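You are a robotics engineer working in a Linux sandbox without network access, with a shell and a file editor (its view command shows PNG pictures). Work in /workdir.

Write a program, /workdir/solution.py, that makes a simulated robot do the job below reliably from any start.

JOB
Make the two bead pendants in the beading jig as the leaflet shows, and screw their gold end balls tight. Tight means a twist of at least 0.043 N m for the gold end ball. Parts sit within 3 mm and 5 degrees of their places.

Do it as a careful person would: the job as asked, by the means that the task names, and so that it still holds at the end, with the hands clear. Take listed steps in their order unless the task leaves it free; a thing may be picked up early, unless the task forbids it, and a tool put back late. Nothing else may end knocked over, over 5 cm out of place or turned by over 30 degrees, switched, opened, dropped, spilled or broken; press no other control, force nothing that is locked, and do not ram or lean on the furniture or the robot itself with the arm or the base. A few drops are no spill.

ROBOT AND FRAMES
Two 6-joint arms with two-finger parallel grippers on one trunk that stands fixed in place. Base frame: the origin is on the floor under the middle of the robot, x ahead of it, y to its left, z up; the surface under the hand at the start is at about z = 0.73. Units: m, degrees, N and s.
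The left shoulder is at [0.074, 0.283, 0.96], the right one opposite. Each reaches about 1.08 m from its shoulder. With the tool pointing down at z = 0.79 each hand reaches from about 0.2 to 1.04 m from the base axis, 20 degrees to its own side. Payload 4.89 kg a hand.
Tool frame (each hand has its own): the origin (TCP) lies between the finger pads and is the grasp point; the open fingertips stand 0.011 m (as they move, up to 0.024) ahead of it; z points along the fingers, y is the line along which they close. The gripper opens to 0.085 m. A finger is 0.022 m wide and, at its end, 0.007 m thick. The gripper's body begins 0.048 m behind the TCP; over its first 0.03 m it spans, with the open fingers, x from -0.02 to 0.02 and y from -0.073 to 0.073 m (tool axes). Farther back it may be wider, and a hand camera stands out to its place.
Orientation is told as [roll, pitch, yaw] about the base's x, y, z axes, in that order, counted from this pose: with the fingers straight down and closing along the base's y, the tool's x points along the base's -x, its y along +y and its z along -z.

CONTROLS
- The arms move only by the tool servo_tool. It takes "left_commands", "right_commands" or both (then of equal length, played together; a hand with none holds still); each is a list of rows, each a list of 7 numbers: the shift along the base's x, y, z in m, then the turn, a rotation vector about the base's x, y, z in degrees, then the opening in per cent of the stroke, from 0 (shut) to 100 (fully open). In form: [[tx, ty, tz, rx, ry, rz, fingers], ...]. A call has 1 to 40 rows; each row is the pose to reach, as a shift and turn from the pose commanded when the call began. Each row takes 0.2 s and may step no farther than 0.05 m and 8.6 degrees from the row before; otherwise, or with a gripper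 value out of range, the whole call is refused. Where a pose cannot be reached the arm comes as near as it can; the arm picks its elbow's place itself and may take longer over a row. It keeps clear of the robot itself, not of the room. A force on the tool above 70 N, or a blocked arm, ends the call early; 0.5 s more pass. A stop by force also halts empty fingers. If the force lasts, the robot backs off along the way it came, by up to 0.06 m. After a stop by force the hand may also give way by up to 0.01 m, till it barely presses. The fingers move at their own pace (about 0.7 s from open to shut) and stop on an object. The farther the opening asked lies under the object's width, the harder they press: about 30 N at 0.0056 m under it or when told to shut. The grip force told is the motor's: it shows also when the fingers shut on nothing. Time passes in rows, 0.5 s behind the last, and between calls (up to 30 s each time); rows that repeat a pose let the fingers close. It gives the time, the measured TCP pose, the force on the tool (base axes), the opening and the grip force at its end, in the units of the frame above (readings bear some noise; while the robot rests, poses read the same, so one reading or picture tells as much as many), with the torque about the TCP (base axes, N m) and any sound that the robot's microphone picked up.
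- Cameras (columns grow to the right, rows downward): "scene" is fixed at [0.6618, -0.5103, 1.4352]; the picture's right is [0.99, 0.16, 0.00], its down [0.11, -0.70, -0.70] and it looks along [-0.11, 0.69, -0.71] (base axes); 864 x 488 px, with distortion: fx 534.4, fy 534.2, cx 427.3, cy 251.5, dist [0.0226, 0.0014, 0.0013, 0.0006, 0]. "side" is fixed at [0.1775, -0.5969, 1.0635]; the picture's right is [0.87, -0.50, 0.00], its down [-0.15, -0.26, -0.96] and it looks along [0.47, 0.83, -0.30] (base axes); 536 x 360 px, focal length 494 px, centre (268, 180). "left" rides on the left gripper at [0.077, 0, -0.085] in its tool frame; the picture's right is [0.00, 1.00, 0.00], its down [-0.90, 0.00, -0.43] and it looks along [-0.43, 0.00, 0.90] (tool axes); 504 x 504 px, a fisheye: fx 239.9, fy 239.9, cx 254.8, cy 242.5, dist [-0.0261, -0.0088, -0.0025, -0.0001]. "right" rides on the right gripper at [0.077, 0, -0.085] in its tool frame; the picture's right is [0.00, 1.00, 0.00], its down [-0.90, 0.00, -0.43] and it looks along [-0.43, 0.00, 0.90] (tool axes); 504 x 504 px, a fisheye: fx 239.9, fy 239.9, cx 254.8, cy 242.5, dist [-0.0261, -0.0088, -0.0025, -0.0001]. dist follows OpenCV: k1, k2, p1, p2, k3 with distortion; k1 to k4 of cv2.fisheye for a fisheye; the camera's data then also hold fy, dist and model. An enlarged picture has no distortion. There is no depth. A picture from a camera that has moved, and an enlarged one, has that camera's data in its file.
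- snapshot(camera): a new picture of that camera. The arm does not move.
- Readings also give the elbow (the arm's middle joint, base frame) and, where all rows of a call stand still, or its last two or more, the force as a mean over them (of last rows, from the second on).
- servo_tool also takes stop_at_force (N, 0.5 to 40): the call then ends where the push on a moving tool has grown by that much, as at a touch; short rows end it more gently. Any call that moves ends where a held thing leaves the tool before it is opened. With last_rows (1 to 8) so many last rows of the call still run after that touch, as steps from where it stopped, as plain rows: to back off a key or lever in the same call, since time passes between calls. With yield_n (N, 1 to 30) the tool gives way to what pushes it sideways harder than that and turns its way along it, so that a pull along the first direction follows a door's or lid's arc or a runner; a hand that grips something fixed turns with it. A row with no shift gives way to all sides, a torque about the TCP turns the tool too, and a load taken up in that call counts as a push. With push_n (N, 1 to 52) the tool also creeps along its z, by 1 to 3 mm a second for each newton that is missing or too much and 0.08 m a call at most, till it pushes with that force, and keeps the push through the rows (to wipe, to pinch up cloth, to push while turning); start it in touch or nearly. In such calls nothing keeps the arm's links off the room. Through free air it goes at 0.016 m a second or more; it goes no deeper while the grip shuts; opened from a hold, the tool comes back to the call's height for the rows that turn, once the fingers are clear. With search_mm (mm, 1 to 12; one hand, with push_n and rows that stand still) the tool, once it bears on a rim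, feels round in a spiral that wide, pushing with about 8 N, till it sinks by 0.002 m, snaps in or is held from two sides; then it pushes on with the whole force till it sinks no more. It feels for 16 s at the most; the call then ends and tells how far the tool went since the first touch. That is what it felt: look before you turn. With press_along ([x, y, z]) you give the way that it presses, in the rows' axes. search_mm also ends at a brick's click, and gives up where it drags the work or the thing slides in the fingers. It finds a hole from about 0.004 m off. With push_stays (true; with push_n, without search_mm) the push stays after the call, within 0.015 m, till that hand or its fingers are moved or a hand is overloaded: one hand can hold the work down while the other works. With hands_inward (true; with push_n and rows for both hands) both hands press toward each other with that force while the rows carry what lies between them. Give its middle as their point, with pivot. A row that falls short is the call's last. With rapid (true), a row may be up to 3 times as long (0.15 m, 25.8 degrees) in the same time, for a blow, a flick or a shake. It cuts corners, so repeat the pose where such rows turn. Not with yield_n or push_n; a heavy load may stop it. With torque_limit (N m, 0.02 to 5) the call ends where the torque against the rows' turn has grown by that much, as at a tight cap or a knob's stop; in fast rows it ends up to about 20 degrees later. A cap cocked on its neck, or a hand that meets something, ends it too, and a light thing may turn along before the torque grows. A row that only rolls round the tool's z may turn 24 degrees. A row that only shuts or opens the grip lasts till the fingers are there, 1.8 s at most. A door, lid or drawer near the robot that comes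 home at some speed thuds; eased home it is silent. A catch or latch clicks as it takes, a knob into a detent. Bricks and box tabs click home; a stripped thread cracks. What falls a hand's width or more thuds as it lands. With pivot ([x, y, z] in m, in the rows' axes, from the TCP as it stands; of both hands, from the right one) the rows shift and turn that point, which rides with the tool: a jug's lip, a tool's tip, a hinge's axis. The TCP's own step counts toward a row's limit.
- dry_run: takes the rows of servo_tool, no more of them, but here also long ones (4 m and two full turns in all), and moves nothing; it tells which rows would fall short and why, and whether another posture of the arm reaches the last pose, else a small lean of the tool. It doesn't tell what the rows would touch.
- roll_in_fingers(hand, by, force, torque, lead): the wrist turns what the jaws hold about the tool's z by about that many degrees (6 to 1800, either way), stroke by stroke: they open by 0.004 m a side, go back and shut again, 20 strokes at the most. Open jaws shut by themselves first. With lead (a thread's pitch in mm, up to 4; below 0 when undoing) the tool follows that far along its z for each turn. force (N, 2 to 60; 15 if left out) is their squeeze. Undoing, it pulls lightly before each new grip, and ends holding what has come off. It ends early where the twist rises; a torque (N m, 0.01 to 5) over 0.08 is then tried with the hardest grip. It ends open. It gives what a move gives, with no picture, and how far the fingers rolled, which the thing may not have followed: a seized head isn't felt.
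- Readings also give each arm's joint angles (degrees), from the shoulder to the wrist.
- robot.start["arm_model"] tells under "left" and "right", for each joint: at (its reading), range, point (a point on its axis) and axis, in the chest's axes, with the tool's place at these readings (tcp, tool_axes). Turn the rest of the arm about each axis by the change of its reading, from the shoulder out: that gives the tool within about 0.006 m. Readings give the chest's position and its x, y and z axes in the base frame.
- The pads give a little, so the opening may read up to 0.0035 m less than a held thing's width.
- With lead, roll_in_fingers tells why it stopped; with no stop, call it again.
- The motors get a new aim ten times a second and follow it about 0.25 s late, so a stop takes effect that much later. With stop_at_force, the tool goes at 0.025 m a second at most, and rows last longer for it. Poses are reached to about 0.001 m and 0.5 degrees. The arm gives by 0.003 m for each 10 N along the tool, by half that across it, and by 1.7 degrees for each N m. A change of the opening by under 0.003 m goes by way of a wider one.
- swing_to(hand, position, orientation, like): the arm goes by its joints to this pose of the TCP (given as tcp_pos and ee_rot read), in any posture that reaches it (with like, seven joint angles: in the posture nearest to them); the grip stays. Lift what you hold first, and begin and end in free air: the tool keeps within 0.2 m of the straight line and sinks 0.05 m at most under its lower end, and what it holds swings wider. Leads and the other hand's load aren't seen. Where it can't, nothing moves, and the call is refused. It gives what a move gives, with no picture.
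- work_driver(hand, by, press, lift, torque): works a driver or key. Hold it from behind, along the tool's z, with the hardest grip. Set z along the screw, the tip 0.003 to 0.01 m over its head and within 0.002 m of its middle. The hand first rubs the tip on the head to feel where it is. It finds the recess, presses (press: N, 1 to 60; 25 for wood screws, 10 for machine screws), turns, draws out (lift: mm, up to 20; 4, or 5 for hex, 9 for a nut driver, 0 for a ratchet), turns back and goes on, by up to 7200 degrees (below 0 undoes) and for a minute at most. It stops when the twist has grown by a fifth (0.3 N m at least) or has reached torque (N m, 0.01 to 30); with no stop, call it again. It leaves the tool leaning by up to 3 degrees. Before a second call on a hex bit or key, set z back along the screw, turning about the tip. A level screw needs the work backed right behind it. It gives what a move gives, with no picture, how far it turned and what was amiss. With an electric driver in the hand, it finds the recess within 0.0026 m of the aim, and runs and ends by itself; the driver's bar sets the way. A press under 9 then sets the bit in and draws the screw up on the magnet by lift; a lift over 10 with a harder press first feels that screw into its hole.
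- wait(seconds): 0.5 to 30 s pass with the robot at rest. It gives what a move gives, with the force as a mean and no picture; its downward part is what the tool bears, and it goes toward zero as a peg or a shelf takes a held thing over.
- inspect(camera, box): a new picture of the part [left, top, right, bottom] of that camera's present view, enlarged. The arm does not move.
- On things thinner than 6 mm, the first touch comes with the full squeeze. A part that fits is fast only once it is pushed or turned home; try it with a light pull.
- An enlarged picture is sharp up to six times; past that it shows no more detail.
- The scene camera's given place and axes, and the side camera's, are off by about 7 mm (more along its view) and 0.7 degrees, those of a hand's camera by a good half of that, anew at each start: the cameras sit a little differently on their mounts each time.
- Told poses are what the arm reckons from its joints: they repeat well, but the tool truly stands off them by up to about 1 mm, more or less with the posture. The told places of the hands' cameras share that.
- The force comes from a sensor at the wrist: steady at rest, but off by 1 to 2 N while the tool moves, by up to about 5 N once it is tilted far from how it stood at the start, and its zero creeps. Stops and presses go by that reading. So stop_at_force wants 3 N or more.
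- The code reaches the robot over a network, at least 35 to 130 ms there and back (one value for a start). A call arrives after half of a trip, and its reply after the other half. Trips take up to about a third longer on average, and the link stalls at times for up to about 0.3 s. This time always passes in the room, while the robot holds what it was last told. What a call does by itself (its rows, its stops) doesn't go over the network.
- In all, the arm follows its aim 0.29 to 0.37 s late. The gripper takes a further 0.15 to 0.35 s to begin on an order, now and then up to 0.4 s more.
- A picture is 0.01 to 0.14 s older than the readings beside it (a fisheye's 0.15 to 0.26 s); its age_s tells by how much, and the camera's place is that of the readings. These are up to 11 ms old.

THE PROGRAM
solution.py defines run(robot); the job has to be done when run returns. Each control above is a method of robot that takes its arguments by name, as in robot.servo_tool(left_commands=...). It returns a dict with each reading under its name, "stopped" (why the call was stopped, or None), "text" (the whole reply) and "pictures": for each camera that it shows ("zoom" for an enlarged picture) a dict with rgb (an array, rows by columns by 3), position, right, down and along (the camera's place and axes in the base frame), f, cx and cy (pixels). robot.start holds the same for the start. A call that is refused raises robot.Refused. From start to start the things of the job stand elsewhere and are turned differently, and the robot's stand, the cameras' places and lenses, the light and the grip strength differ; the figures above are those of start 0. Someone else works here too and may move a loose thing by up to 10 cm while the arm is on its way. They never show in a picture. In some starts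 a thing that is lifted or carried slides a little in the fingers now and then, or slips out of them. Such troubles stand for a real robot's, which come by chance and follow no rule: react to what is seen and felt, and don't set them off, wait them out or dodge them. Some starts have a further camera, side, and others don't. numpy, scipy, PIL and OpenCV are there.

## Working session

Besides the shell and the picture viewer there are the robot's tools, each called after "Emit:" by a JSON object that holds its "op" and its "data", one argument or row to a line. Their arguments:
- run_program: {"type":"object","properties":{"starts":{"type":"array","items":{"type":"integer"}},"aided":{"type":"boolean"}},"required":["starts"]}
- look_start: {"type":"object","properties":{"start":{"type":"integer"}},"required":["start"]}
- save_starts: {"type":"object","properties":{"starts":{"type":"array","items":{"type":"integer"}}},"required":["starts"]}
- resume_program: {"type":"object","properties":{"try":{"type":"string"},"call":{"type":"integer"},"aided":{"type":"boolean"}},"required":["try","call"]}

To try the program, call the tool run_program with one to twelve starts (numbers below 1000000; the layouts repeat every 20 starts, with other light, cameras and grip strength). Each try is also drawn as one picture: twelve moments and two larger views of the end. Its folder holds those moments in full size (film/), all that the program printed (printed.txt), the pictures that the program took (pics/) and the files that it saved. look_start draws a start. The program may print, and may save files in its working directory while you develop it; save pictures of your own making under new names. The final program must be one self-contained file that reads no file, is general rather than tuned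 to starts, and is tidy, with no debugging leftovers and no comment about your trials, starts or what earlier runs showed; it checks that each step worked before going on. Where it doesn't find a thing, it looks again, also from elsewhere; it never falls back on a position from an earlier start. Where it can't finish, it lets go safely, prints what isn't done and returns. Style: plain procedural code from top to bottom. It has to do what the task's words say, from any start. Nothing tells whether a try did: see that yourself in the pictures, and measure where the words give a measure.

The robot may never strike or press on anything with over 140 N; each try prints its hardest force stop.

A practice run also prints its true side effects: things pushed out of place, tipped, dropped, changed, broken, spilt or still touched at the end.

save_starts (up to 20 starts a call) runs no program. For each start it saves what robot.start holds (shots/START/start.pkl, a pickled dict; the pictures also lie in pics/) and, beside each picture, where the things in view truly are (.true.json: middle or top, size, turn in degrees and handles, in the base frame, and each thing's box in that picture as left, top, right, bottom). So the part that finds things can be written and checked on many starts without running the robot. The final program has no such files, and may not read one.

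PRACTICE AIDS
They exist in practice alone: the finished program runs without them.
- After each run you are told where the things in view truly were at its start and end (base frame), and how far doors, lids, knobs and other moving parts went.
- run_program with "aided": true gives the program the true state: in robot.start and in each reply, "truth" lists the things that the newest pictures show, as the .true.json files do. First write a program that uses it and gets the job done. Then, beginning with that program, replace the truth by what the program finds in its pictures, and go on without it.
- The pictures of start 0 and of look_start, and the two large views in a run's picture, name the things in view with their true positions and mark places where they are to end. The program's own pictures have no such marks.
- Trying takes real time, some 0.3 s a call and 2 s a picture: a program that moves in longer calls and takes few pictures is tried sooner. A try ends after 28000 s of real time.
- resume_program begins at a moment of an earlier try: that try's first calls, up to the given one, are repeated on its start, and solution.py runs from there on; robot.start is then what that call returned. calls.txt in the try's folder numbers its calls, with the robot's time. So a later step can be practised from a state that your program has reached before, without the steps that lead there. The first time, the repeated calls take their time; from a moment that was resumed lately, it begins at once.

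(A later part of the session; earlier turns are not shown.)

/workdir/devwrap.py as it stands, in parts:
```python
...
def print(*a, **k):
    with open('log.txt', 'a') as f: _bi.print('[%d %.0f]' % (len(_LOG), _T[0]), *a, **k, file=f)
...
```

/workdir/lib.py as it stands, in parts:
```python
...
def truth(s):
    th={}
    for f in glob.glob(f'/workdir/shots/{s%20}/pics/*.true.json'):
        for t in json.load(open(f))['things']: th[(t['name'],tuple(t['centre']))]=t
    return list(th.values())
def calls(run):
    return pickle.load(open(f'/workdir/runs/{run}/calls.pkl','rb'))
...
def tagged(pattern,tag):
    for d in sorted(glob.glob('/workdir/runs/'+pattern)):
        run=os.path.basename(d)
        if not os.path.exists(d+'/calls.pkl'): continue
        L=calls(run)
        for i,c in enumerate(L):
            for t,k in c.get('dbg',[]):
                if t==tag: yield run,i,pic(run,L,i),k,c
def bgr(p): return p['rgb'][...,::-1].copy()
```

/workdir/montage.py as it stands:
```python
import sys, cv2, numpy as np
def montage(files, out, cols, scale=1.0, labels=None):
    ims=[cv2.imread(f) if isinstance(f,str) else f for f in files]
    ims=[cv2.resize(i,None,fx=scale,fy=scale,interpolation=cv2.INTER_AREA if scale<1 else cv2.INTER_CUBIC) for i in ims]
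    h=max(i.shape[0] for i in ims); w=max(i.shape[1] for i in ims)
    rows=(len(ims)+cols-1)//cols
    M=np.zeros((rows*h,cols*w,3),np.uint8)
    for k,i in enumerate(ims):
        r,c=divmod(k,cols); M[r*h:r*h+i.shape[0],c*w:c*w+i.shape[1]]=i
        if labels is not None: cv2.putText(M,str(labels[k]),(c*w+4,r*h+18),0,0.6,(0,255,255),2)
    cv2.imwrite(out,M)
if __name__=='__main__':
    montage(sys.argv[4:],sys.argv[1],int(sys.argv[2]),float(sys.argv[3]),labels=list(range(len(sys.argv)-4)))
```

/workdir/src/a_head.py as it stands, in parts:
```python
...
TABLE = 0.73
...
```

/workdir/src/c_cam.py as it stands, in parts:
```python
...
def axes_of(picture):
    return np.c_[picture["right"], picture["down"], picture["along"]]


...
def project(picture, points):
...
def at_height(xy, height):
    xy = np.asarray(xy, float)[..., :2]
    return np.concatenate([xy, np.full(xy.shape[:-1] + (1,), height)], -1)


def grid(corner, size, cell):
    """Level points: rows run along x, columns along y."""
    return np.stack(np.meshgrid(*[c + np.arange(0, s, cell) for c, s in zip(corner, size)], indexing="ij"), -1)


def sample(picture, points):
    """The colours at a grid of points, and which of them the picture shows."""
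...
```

View /workdir/tmp/m1.png

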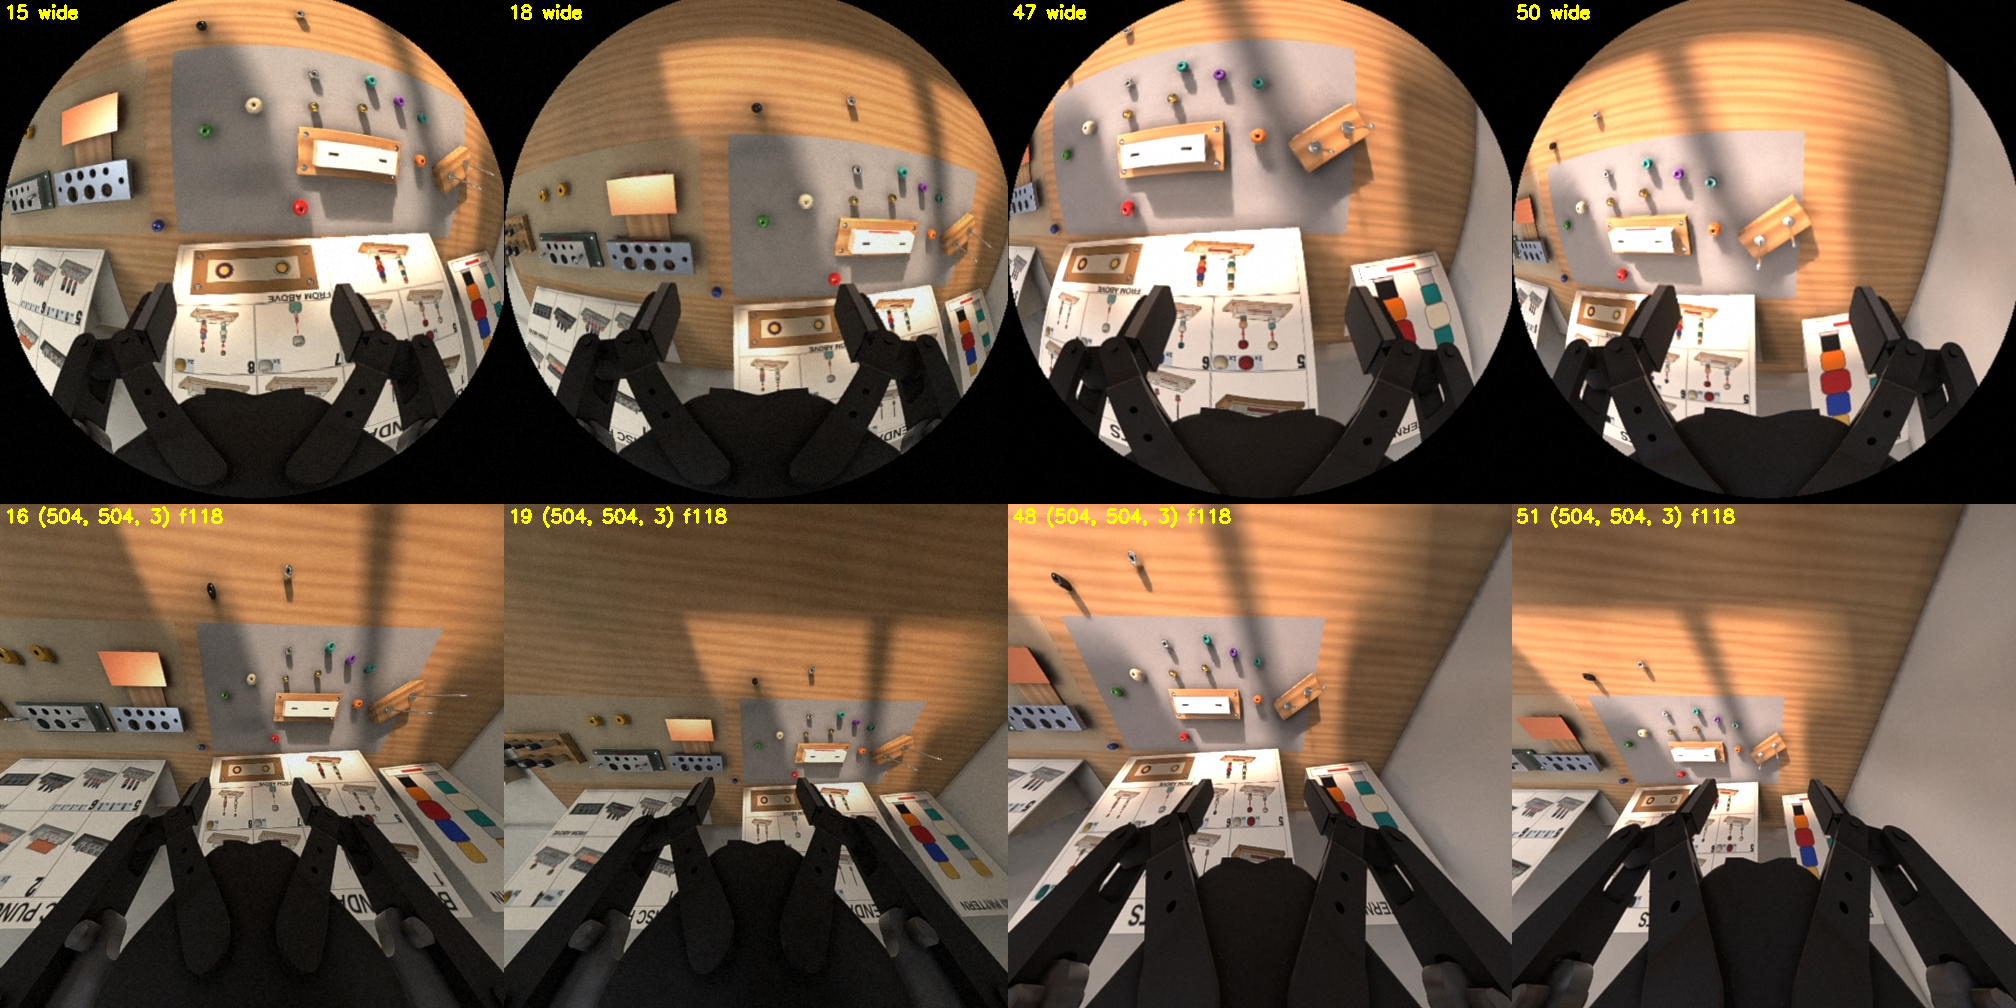

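View /workdir/tmp/m2.png

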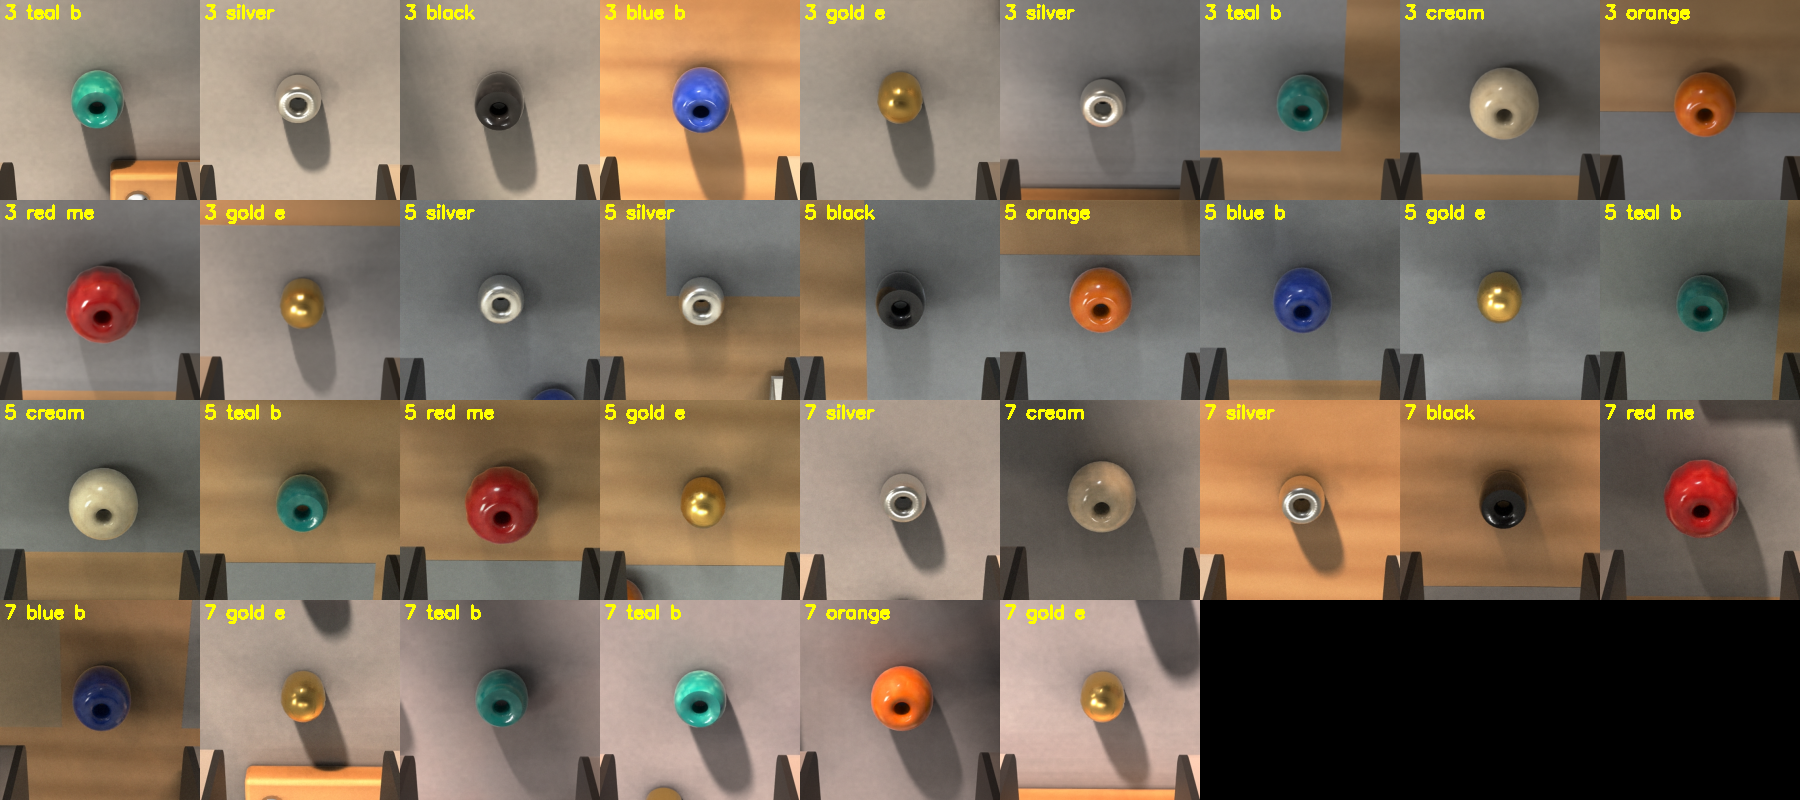

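```bash
cd /workdir && python3 - <<'E'
from lib import *
for run in ['010_start5','010_start7','010_start3','010_start13','010_start14','010_start19']:
    L=calls(run); s=int(run.split('start')[1])
    T0=truth(s)
    seen=set()
    for i,c in enumerate(L):
        for t in c['reply'].get('truth') or []:
            if t['name'][-4:] in('bead','ball',' bar','lock'):
                d=min(np.linalg.norm(np.array(t['centre'])-u['centre']) for u in T0 if u['name']==t['name'])
                if d>0.002 and (t['name'],tuple(t['centre'])) not in seen:
                    seen.add((t['name'],tuple(t['centre'])))
                    print(run,i,c['name'],c['reply'].get('time_s'),t['name'],t['centre'],d)
L=calls('010_start5')
for i,c in enumerate(L):
    r=c['reading']; print(i,c['name'],c['reply'].get('time_s'),r['right_tcp_pos'],r['left_tcp_pos'],[ (t['name'],t['centre']) for t in c['reply'].get('truth') or [] if 'black' in t['name']],[k['t']['name'] for t,k in c.get('dbg',[]) if t=='hover'])
    if i>30: break
print(truth(5)[0])
for s in range(20):
    T=truth(s); J=[t for t in T if 'jig' in t['name']][0]['centre']
    B=np.array([t['centre'] for t in T if t['name'][-4:] in('bead','ball')])-J
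    K=[np.array(t['centre'])-J for t in T if 'block' in t['name']][0]
    print(s,J[:2],len(B),B.min(0)[:2],B.max(0)[:2],K[:2],[(t['name'],(np.array(t['centre'])-J)[:2],t.get('yaw',t.get('turn'))) for t in T if 'leaflet' in t['name'] or 'card' in t['name']])
E
```

```text
Traceback (most recent call last):
  File "<stdin>", line 9, in <module>
ValueError: min() iterable argument is empty
```

```bash
cd /workdir && python3 - <<'E'
from lib import *
for run in ['010_start5','010_start7','010_start3','010_start13','010_start14','010_start19']:
    L=calls(run); s=int(run.split('start')[1])
    T0=truth(s)
    seen=set()
    for i,c in enumerate(L):
        for t in c['reply'].get('truth') or []:
            if t['name'][-4:] in('bead','ball',' bar'):
                d=min([np.linalg.norm(np.array(t['centre'])-u['centre']) for u in T0 if u['name']==t['name']]+[9])
                if d>0.002 and (t['name'],tuple(t['centre'])) not in seen:
                    seen.add((t['name'],tuple(t['centre'])))
                    print(run,i,c['name'],c['reply'].get('time_s'),t['name'],t['centre'],d)
L=calls('010_start5')
for i,c in enumerate(L):
    r=c['reading']; print(i,c['name'],c['reply'].get('time_s'),r['right_tcp_pos'],[ (t['name'],t['centre']) for t in c['reply'].get('truth') or [] if 'black' in t['name']],[k['t']['name'] for t,k in c.get('dbg',[]) if t=='hover'])
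    if i>30: break
print({t['name'] for t in truth(5)})
print(truth(5)[0])
E
```

```text
010_start5 0 servo_tool 1.8 purple barrel bead [0.543, 0.268, 0.737] 9
010_start13 1 servo_tool 2.8 purple barrel bead [0.543, 0.168, 0.737] 9
010_start14 0 servo_tool 1.5 purple barrel bead [0.643, 0.168, 0.737] 9
0 servo_tool 1.8 [0.5596, -0.0331, 1.0676] [('black drum bead', [0.656, -0.038, 0.736])] []
1 servo_tool 3.6 [0.5595, -0.0331, 1.0675] [('black drum bead', [0.656, -0.038, 0.736])] []
2 snapshot None [0.6502, 0.0001, 0.9799] [('black drum bead', [0.656, -0.038, 0.736])] []
3 servo_tool 7.2 [0.6502, 0.0001, 0.9799] [('black drum bead', [0.656, -0.038, 0.736])] []
4 inspect None [0.6678, 0.1985, 0.9696] [('black drum bead', [0.656, -0.038, 0.736])] []
5 servo_tool 10.3 [0.6678, 0.1985, 0.9696] [('black drum bead', [0.656, -0.038, 0.736])] []
6 inspect None [0.6382, 0.1777, 0.8697] [('black drum bead', [0.656, -0.038, 0.736])] []
7 servo_tool 13.4 [0.6382, 0.1777, 0.8697] [('black drum bead', [0.656, -0.038, 0.736])] []
8 inspect None [0.6284, 0.1977, 0.8596] [('black drum bead', [0.656, -0.038, 0.736])] []
9 servo_tool 16.6 [0.6284, 0.1977, 0.8596] [('black drum bead', [0.656, -0.038, 0.736])] []
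10 inspect None [0.638, 0.218, 0.8697] [('black drum bead', [0.656, -0.038, 0.736])] []
11 servo_tool 25.0 [0.638, 0.218, 0.8697] [('black drum bead', [0.656, -0.038, 0.736])] []
12 servo_tool 27.0 [0.6382, 0.1964, 0.7922] [('black drum bead', [0.656, -0.038, 0.736])] []
13 servo_tool 28.6 [0.638, 0.1962, 0.7836] [('black drum bead', [0.656, -0.038, 0.736])] []
14 servo_tool 30.6 [0.6378, 0.1966, 0.8998] [('black drum bead', [0.656, -0.038, 0.736])] []
15 snapshot None [0.6978, 0.0683, 0.9601] [('black drum bead', [0.656, -0.038, 0.736])] []
16 inspect None [0.6978, 0.0683, 0.9601] [('black drum bead', [0.656, -0.038, 0.736])] []
17 servo_tool 32.9 [0.6978, 0.0683, 0.9601] [('black drum bead', [0.656, -0.038, 0.736])] []
18 snapshot None [0.5679, -0.0016, 0.9799] [('black drum bead', [0.656, -0.038, 0.736])] []
19 inspect None [0.5679, -0.0016, 0.9799] [('black drum bead', [0.656, -0.038, 0.736])] []
20 servo_tool 36.7 [0.5679, -0.0016, 0.9799] [('black drum bead', [0.656, -0.038, 0.736])] []
21 inspect None [0.68, 0.0453, 0.8052] [('black drum bead', [0.656, -0.038, 0.736])] ['silver spacer bead']
22 servo_tool 39.4 [0.68, 0.0453, 0.8052] [('black drum bead', [0.656, -0.038, 0.736])] []
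23 inspect None [0.7566, -0.0378, 0.8049] [('black drum bead', [0.656, -0.038, 0.736])] ['silver spacer bead']
24 servo_tool 42.2 [0.7566, -0.0378, 0.8049] [('black drum bead', [0.656, -0.038, 0.736])] []
25 inspect None [0.656, -0.0376, 0.8048] [('black drum bead', [0.656, -0.038, 0.736])] ['black drum bead']
26 servo_tool 45.7 [0.656, -0.0376, 0.8048] [('black drum bead', [0.656, -0.038, 0.736])] []
27 inspect None [0.4997, 0.1397, 0.8048] [('black drum bead', [0.656, -0.038, 0.736])] ['orange round bead']
28 servo_tool 49.0 [0.4997, 0.1397, 0.8048] [('black drum bead', [0.656, -0.038, 0.736])] []
29 inspect None [0.7214, 0.0633, 0.8046] [('black drum bead', [0.656, -0.038, 0.736])] ['blue barrel bead']
30 servo_tool 52.2 [0.7214, 0.0633, 0.8046] [('black drum bead', [0.656, -0.038, 0.736])] []
31 inspect None [0.5589, 0.1372, 0.8051] [('black drum bead', [0.656, -0.038, 0.736])] ['gold end ball']
{'findings block', 'bead pattern card', 'green round bead', 'silver spacer bead', 'black drum bead', 'blue barrel bead', 'pendant bar', 'orange round bead', 'red melon bead', 'teal barrel bead', 'gold end ball', 'cream round bead'}
{'name': 'pendant bar', 'centre': [0.573, 0.404, 0.783], 'size': [0.016, 0.016, 0.09], 'yaw': -98.0, 'tilt': 0, 'foot_top_z': [0.738, 0.828], 'box': [161, 208, 184, 233]}
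```

```bash
cd /workdir && python3 - <<'E'
from lib import *
for s in range(20):
    T=truth(s); J=np.array([0.638,0.096,0])
    B=np.array([t['centre'] for t in T if t['name'][-4:] in('bead','ball')])
    K=[t for t in T if 'block' in t['name']][0]
    print(s,len(B),B.min(0)[:2],B.max(0)[:2],K['centre'][:2],K['yaw'],[(t['name'][:7],t['centre'][:2],t.get('yaw')) for t in T if t['name'][-4:] not in ('bead','ball',' bar','lock')])
E
ls runs/006_start11/film runs/006_start11/pics | head -40
```

```text
0 13 [ 0.453 -0.187] [0.741 0.317] [0.577, 0.27] -68.0 []
runs/006_start11/film:
00_0s.png
01_13s.png
02_25s.png
03_43s.png
04_58s.png
05_69s.png
06_83s.png
07_96s.png
08_109s.png
09_129s.png
10_143s.png
11_211s.png

runs/006_start11/pics:
000_left.json
000_left.png
000_right.json
000_right.png
000_scene.json
000_scene.png
000_side.json
000_side.png
005_left.json
005_left.png
006_zoom.json
006_zoom.png
008_zoom.json
008_zoom.png
010_left.json
010_left.png
011_zoom.json
011_zoom.png
015_left.json
015_left.png
016_zoom.json
016_zoom.png
017_zoom.json
017_zoom.png
023_left.jsonTraceback (most recent call last):
  File "<stdin>", line 5, in <module>
IndexError: list index out of range
```

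```bash
cd /workdir && python3 - <<'E'
from lib import *
for s in range(20):
    T=truth(s); J=np.array([0.638,0.096,0])
    B=np.array([t['centre'] for t in T if t['name'][-4:] in('bead','ball')])
    K=np.mean([t['centre'] for t in T if 'bar'==t['name'][-3:]],0)
    print(s,len(B),B.min(0)[:2],B.max(0)[:2],K[:2],[(t['name'][:7],t['centre'][:2],t.get('yaw')) for t in T if t['name'][-4:] not in ('bead','ball',' bar','lock')])
E
python3 montage.py tmp/m1.png 3 0.75 runs/006_start11/film/0[1-9]*.png
```

```text
0 13 [ 0.453 -0.187] [0.741 0.317] [0.577  0.2705] []
1 12 [ 0.403 -0.179] [0.639 0.234] [0.6785 0.3155] [('pendant', [0.859, 0.064], -95.0), ('guide p', [0.668, -0.283], -90.0)]
2 13 [ 0.489 -0.099] [0.821 0.38 ] [0.7795 0.2785] []
3 13 [ 0.439 -0.105] [0.737 0.329] [0.5715 0.2475] []
4 12 [ 0.449 -0.173] [0.727 0.39 ] [0.68   0.2565] [('bead pa', [0.791, 0.482], -86.0), ('copper ', [0.568, -0.283], -90.0)]
5 12 [ 0.462 -0.038] [0.757 0.417] [0.5695 0.38  ] [('bead pa', [0.727, 0.569], -87.0)]
6 13 [ 0.384 -0.148] [0.682 0.412] [0.6325 0.2755] []
7 13 [ 0.427 -0.175] [0.742 0.216] [0.6235 0.3025] []
8 12 [ 0.433 -0.175] [0.761 0.315] [0.6565 0.296 ] [('bead pa', [0.816, 0.467], -103.0)]
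9 12 [ 0.378 -0.172] [0.728 0.372] [0.6565 0.2695] [('copper ', [0.568, -0.283], -90.0), ('plate r', [0.618, -0.283], -90.0)]
10 12 [ 0.47  -0.099] [0.704 0.274] [0.717 0.262] [('bead pa', [0.792, 0.43], -96.0), ('copper ', [0.568, -0.283], -90.0)]
11 13 [ 0.474 -0.153] [0.738 0.332] [0.6495 0.245 ] [('guide p', [0.668, -0.283], -90.0)]
12 12 [ 0.444 -0.177] [0.739 0.303] [0.578 0.262] [('copper ', [0.568, -0.283], -90.0)]
13 12 [ 0.374 -0.129] [0.613 0.365] [0.6385 0.2655] [('pendant', [0.849, 0.068], -94.0), ('guide p', [0.668, -0.283], -90.0)]
14 12 [ 0.593 -0.193] [0.843 0.427] [0.8045 0.2565] [('copper ', [0.668, -0.283], -90.0), ('plate r', [0.718, -0.283], -90.0)]
15 13 [ 0.453 -0.099] [0.813 0.365] [0.8115 0.262 ] [('copper ', [0.668, -0.283], -90.0)]
16 12 [ 0.443 -0.189] [0.783 0.264] [0.6145 0.252 ] [('copper ', [0.568, -0.283], -90.0), ('guide p', [0.668, -0.283], -90.0)]
17 12 [ 0.488 -0.058] [0.713 0.376] [0.73  0.275] [('copper ', [0.568, -0.183], -90.0), ('guide p', [0.668, -0.183], -90.0)]
18 13 [ 0.516 -0.155] [0.815 0.438] [0.78  0.292] [('copper ', [0.668, -0.283], -90.0)]
19 13 [ 0.51  -0.143] [0.837 0.33 ] [0.7385 0.248 ] []
```

View /workdir/tmp/m1.png

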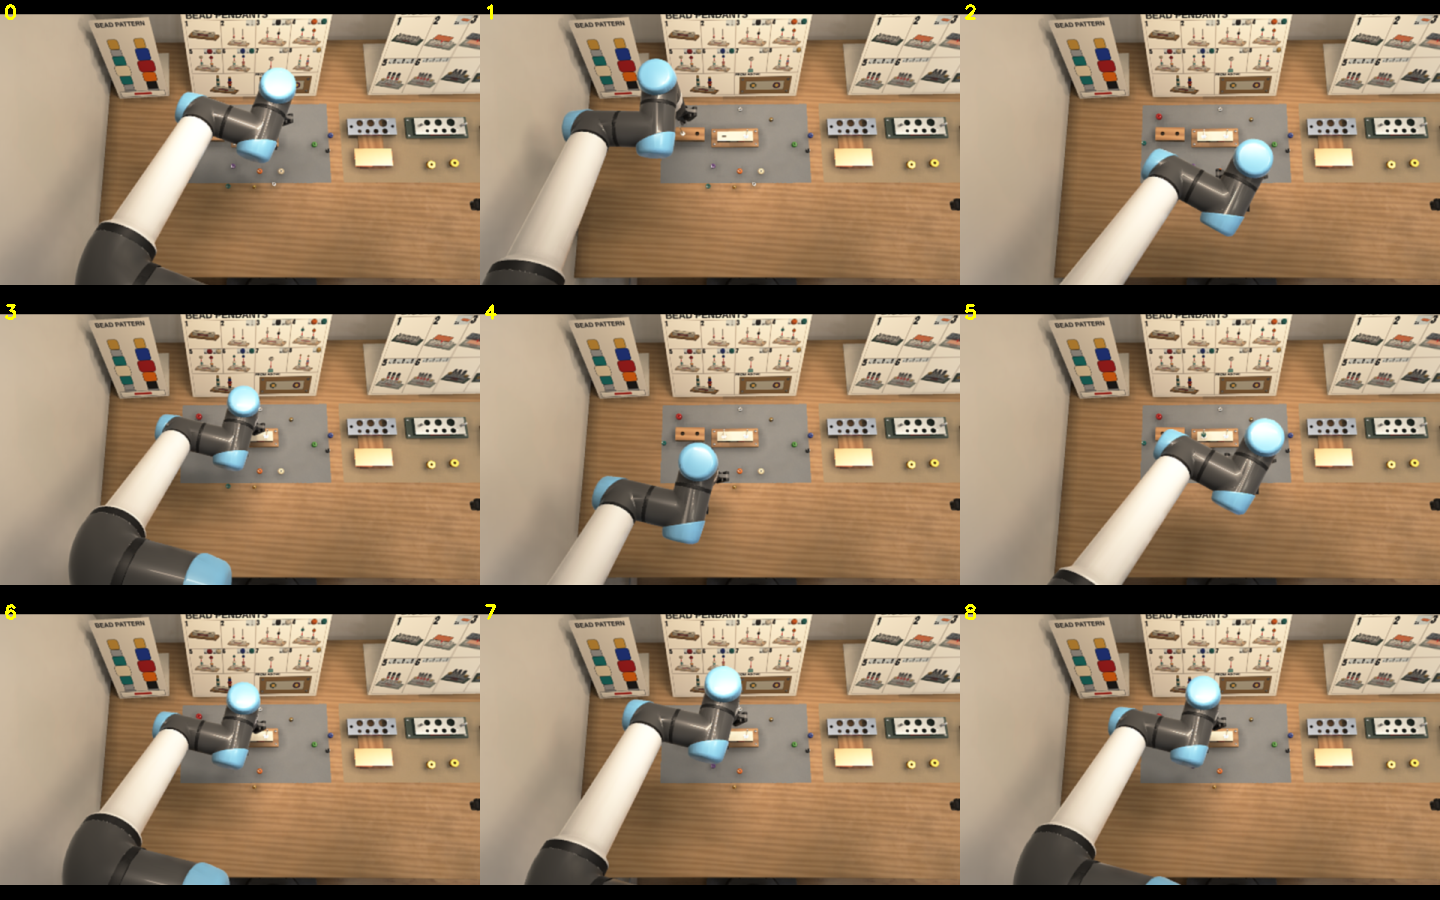

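```bash
cd /workdir && cat > t.py <<'E'
from lib import *
DIM={'silver':(14,10),'teal':(16,14),'cream':(21,18),'black':(15,13),'orange':(19,16),'red':(23,19),'blue':(18,18),'gold':(14,14)}
def outline(p,R,H,k,c,n=48):
    s=np.sin(np.linspace(-np.pi/2,np.pi/2,21))[:,None]; a=np.linspace(0,2*np.pi,96,endpoint=False)
    r=R*np.sqrt(1-k*s*s)
    P=np.stack([r*np.cos(a),r*np.sin(a),H/2*s+0*a],-1).reshape(-1,3)+c
    uv=project(p,P); t=np.linspace(0,2*np.pi,n,endpoint=False); N=np.c_[np.cos(t),np.sin(t)]
    return uv[(uv@N.T).argmax(0)],N
res={};ims=[]
for run,i,p,k,c in tagged('010_*','hover'):
    kind=k['t']['name'].split()[0]; R,H=np.array(DIM[kind])*[0.0005,0.001]
    im=np.log(cv2.GaussianBlur(p['rgb'].astype(np.float32),(0,0),1.5)+12)
    x=np.r_[k['t']['centre'][:2],R,0.5]
    for reach in (14,8,4,3):
        uv,N=outline(p,x[2],H,x[3],np.r_[x[:2],TABLE+H/2])
        s=np.arange(-reach,reach+.01,0.25); line=(uv[:,None]+N[:,None]*s[:,None]).astype(np.float32)
        pr=np.stack([map_coordinates(im[...,ch],[line[...,1],line[...,0]],order=1) for ch in range(3)],-1)
        g=np.linalg.norm(np.gradient(pr,axis=1),axis=2); g=gaussian_filter1d(g,2,axis=1)
        e=uv+N*s[g.argmax(1),None]
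        f=least_squares(lambda x:np.sum((outline(p,x[2],H,x[3],np.r_[x[:2],TABLE+H/2])[0]-e)*N,1),x,loss='soft_l1',f_scale=0.5,x_scale=[1e-4,1e-4,1e-4,.02],diff_step=[1e-5,1e-4,1e-3,1e-2],bounds=([0,-1,0,0],[2,1,1,0.999]))
        x=f.x
    res.setdefault(kind,[]).append(np.r_[(x[:2]-k['t']['centre'][:2])*1000,x[2]*2000,x[3],np.median(np.abs(f.fun))])
    if run=='010_start5' or run=='010_start7':
        b=bgr(p); uv,N=outline(p,x[2],H,x[3],np.r_[x[:2],TABLE+H/2])
        for u in uv: cv2.circle(b,tuple(np.round(u).astype(int)),1,(0,255,0),-1)
        a=np.linspace(0,6.28,24)
        for u in project(p,np.c_[x[0]+0.00275*np.cos(a),x[1]+0.00275*np.sin(a),TABLE+H+0*a]): cv2.circle(b,tuple(np.round(u).astype(int)),1,(0,255,255),-1)
        ims.append(b[132:372,132:372])
for k,v in res.items(): v=np.array(v); print(k,len(v),np.median(v,0),v.std(0))
montage(ims,'tmp/m1.png',8,1)
E
python3 t.py
```

```text
cream 6 [ 0.4162 -0.26   21.161   0.5387  0.2627] [0.6778 0.5191 0.0494 0.011  0.0126]
silver 12 [-0.6995 -0.0803 13.4093  0.3304  0.4816] [0.546  0.5068 0.9742 0.3811 0.3016]
teal 12 [ 0.4377 -0.1823 15.7401  0.3723  0.5055] [0.5779 0.4243 0.1876 0.0233 0.1219]
black 6 [-0.1313  0.0074 14.3357  0.2329  0.4256] [0.7742 0.402  0.1039 0.0377 0.0571]
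orange 6 [ 0.1805 -0.1264 18.7439  0.4877  0.6241] [0.8625 0.5359 0.2017 0.0365 0.1828]
red 6 [ 0.7315 -0.2306 22.2602  0.473   0.7406] [0.8426 0.4423 0.2112 0.0214 0.1259]
blue 6 [-0.3649  0.1487 17.7422  0.4476  0.6931] [0.7412 0.3026 0.1211 0.0204 0.179 ]
gold 12 [ 0.111  -0.2414 13.5512  0.4101  0.526 ] [0.6823 0.3805 0.0975 0.0254 0.1228]
```

View /workdir/tmp/m1.png

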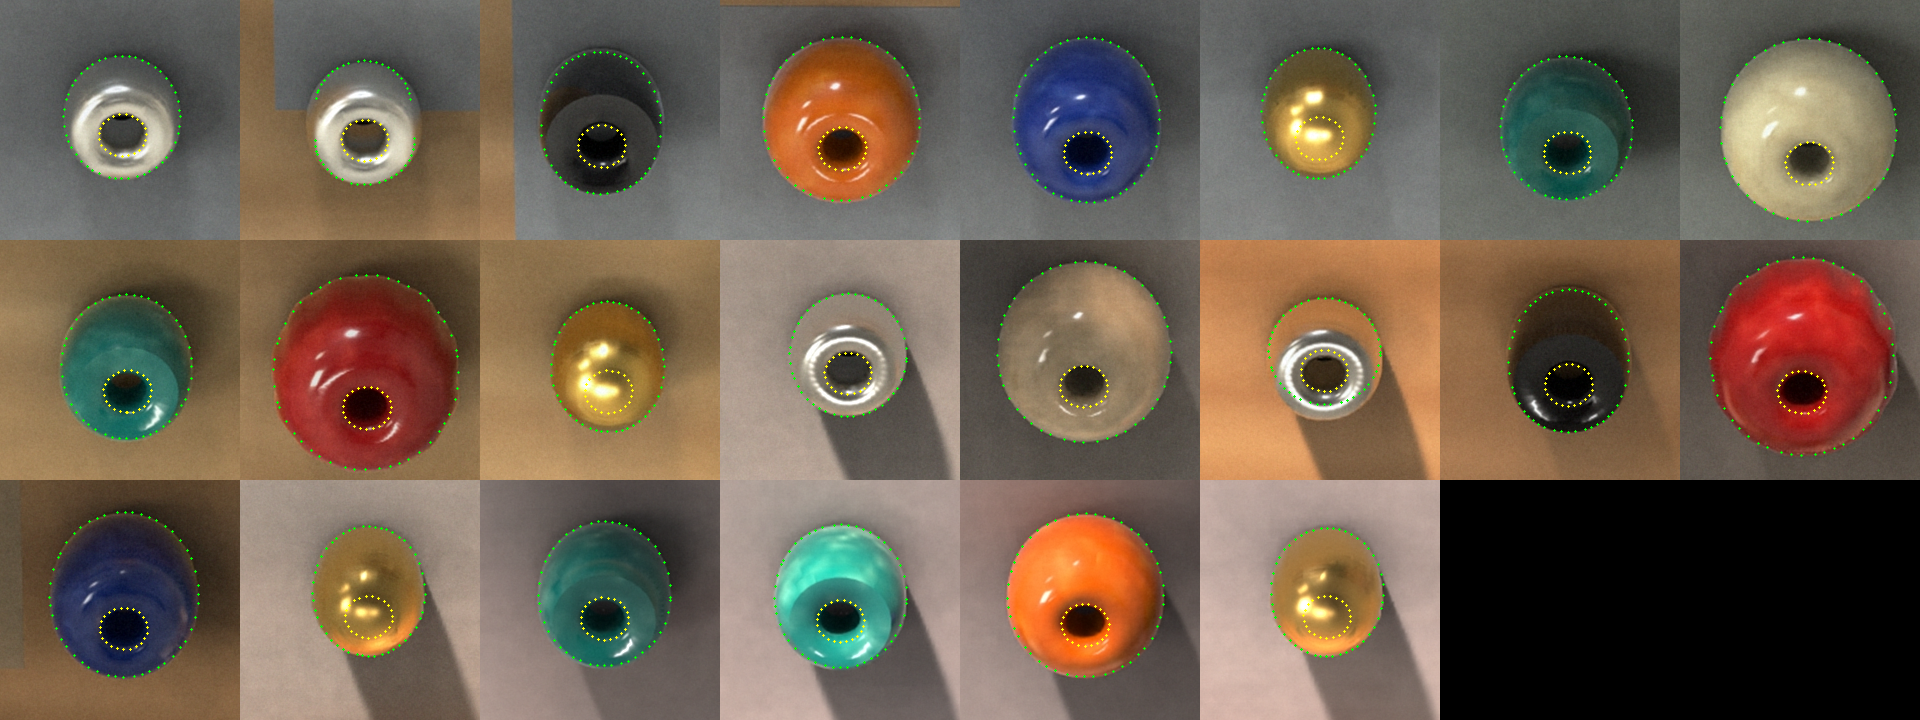

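```bash
cd /workdir && cat > src/e_bead.py <<'E'


# ---------------------------------------------------------------- finding beads

def disc(inner, outer):
    """A filter that takes the mean over a ring (radii in cells)."""
    n = int(outer)
    r = np.hypot(*np.mgrid[-n:n + 1, -n:n + 1])
    ring = ((r >= inner) & (r <= outer)).astype(np.float32)
    return ring / ring.sum()


def in_view(picture, points):
    """Which points a wide hand picture shows clear of the gripper."""
    x, y, z = np.moveaxis((points - picture["position"]) @ axes_of(picture), -1, 0)
    return (y < 0.13 * np.hypot(x, z)) & (z > 0.55 * np.sqrt(x * x + y * y + z * z))


def spots(picture):
    """Small things that stand out from the table in a wide picture: (strength, x, y), strongest first."""
    cell = 0.0015
    points = at_height(grid(picture["position"][:2] - 0.39, (0.78, 0.78), cell), TABLE + 0.008)
    logs = np.clip(80 * np.log(sample(picture, points)[0] / 12 + 1), 0, 255).astype(np.uint8)
    odd = (logs.astype(np.float32) - cv2.medianBlur(logs, 31)) / 80
    grey = odd.mean(2)
    tint = np.linalg.norm(odd - grey[..., None], axis=2)
    grain = np.abs(grey - cv2.GaussianBlur(grey, (0, 0), 1.5))
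    odd = np.minimum(0.7 * np.abs(grey) + 3 * tint + 3 * grain, 0.8)
    score = cv2.filter2D(odd, -1, disc(0, 0.007 / cell)) - 1.2 * cv2.filter2D(odd, -1, disc(0.015 / cell, 0.024 / cell))
    peaks = (score == maximum_filter(score, 13)) & (score > 0.06) & in_view(picture, points)
    return sorted(((float(s), *p[:2]) for s, p in zip(score[peaks], points[peaks])), reverse=True)
E
cat > t.py <<'E'
from lib import *
ims=[];allr={}
for run,i,p,k,c in tagged('010_*','survey'):
    T=[t for t in c['reply']['truth'] if t['name'][-4:] in('bead','ball')]
    S=np.array(spots(p)); out=[]
    for t in T:
        if not in_view(p,np.array(t['centre'])): continue
        d=np.linalg.norm(S[:,1:]-t['centre'][:2],axis=1); j=d.argmin()
        allr.setdefault(t['name'][:6],[]).append((S[j,0],d[j]*1000))
        if j>14 or d[j]>0.005: out.append(f"{t['name'][:6]} r{j} s{S[j,0]:.2f} d{d[j]*1000:.0f}")
    print(run,i,len(S),(S[:,0]>0.2).sum(),out)
    b=bgr(p)
    for s in S:
        u=project(p,at_height(s[1:],TABLE+.008)); cv2.circle(b,tuple(np.round(u).astype(int)),10,(0,255,0) if s[0]>0.2 else (0,0,255),1)
    ims.append(b[:330])
for k,v in allr.items(): v=np.array(v); print(k,len(v),v[:,0].min().round(2),np.median(v[:,0]).round(2),v[:,1].max().round(1))
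montage(ims[:16],'tmp/m1.png',4,1)
E
python3 t.py
```

```text
010_start13 15 109 69 []
010_start13 18 75 51 ['gold e r7 s0.58 d5']
010_start13 37 92 57 ['blue b r11 s0.53 d5', 'gold e r14 s0.51 d6']
010_start13 40 59 34 ['silver r12 s0.52 d6', 'black  r2 s0.71 d5', 'blue b r9 s0.53 d5']
010_start14 15 114 62 ['silver r22 s0.41 d4']
010_start14 18 80 46 ['teal b r72 s0.08 d157', 'orange r13 s0.47 d9']
010_start14 43 88 43 ['silver r47 s0.19 d7', 'cream  r7 s0.53 d12', 'silver r14 s0.42 d8', 'black  r66 s0.12 d52', 'red me r17 s0.40 d7']
010_start14 46 52 22 ['cream  r6 s0.52 d14', 'silver r11 s0.34 d13', 'black  r11 s0.34 d129', 'gold e r5 s0.58 d59']
010_start19 15 100 61 ['gold e r23 s0.39 d11']
010_start19 18 71 46 ['teal b r3 s0.64 d6', 'red me r2 s0.70 d96', 'gold e r18 s0.39 d8']
010_start19 41 77 46 ['orange r9 s0.50 d7', 'red me r14 s0.42 d7', 'blue b r15 s0.42 d8', 'gold e r18 s0.39 d11']
010_start19 44 59 23 ['cream  r24 s0.19 d51', 'orange r5 s0.55 d6', 'red me r6 s0.45 d7', 'blue b r3 s0.68 d114']
010_start3 15 100 64 ['teal b r12 s0.47 d8']
010_start3 18 90 56 ['orange r7 s0.56 d5']
010_start3 43 84 44 ['silver r15 s0.46 d6', 'silver r17 s0.40 d15']
010_start3 46 53 29 ['silver r16 s0.36 d5', 'silver r23 s0.28 d9', 'black  r3 s0.63 d8']
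010_start5 15 91 56 []
010_start5 18 67 50 ['teal b r32 s0.31 d124']
010_start5 45 102 55 ['silver r13 s0.50 d6', 'cream  r23 s0.43 d1', 'silver r7 s0.56 d7', 'black  r6 s0.57 d10', 'orange r10 s0.54 d5']
010_start5 48 71 45 ['silver r15 s0.38 d8', 'black  r4 s0.57 d57', 'orange r8 s0.53 d6', 'gold e r7 s0.54 d6']
010_start7 15 119 77 ['silver r10 s0.51 d11', 'red me r12 s0.49 d5']
010_start7 18 82 54 ['orange r18 s0.43 d1']
010_start7 47 91 54 ['silver r14 s0.49 d10', 'cream  r12 s0.53 d7', 'blue b r7 s0.57 d7']
010_start7 50 64 35 ['silver r11 s0.46 d6', 'cream  r10 s0.46 d9']
silver 35 0.19 0.52 14.8
teal b 40 0.08 0.62 157.3
black  18 0.12 0.6 128.9
blue b 16 0.42 0.57 113.7
gold e 45 0.38 0.58 59.2
green  12 0.64 0.7 3.7
cream  16 0.19 0.59 51.1
orange 22 0.43 0.55 9.5
purple 12 0.63 0.7 3.8
red me 14 0.4 0.52 96.1
```

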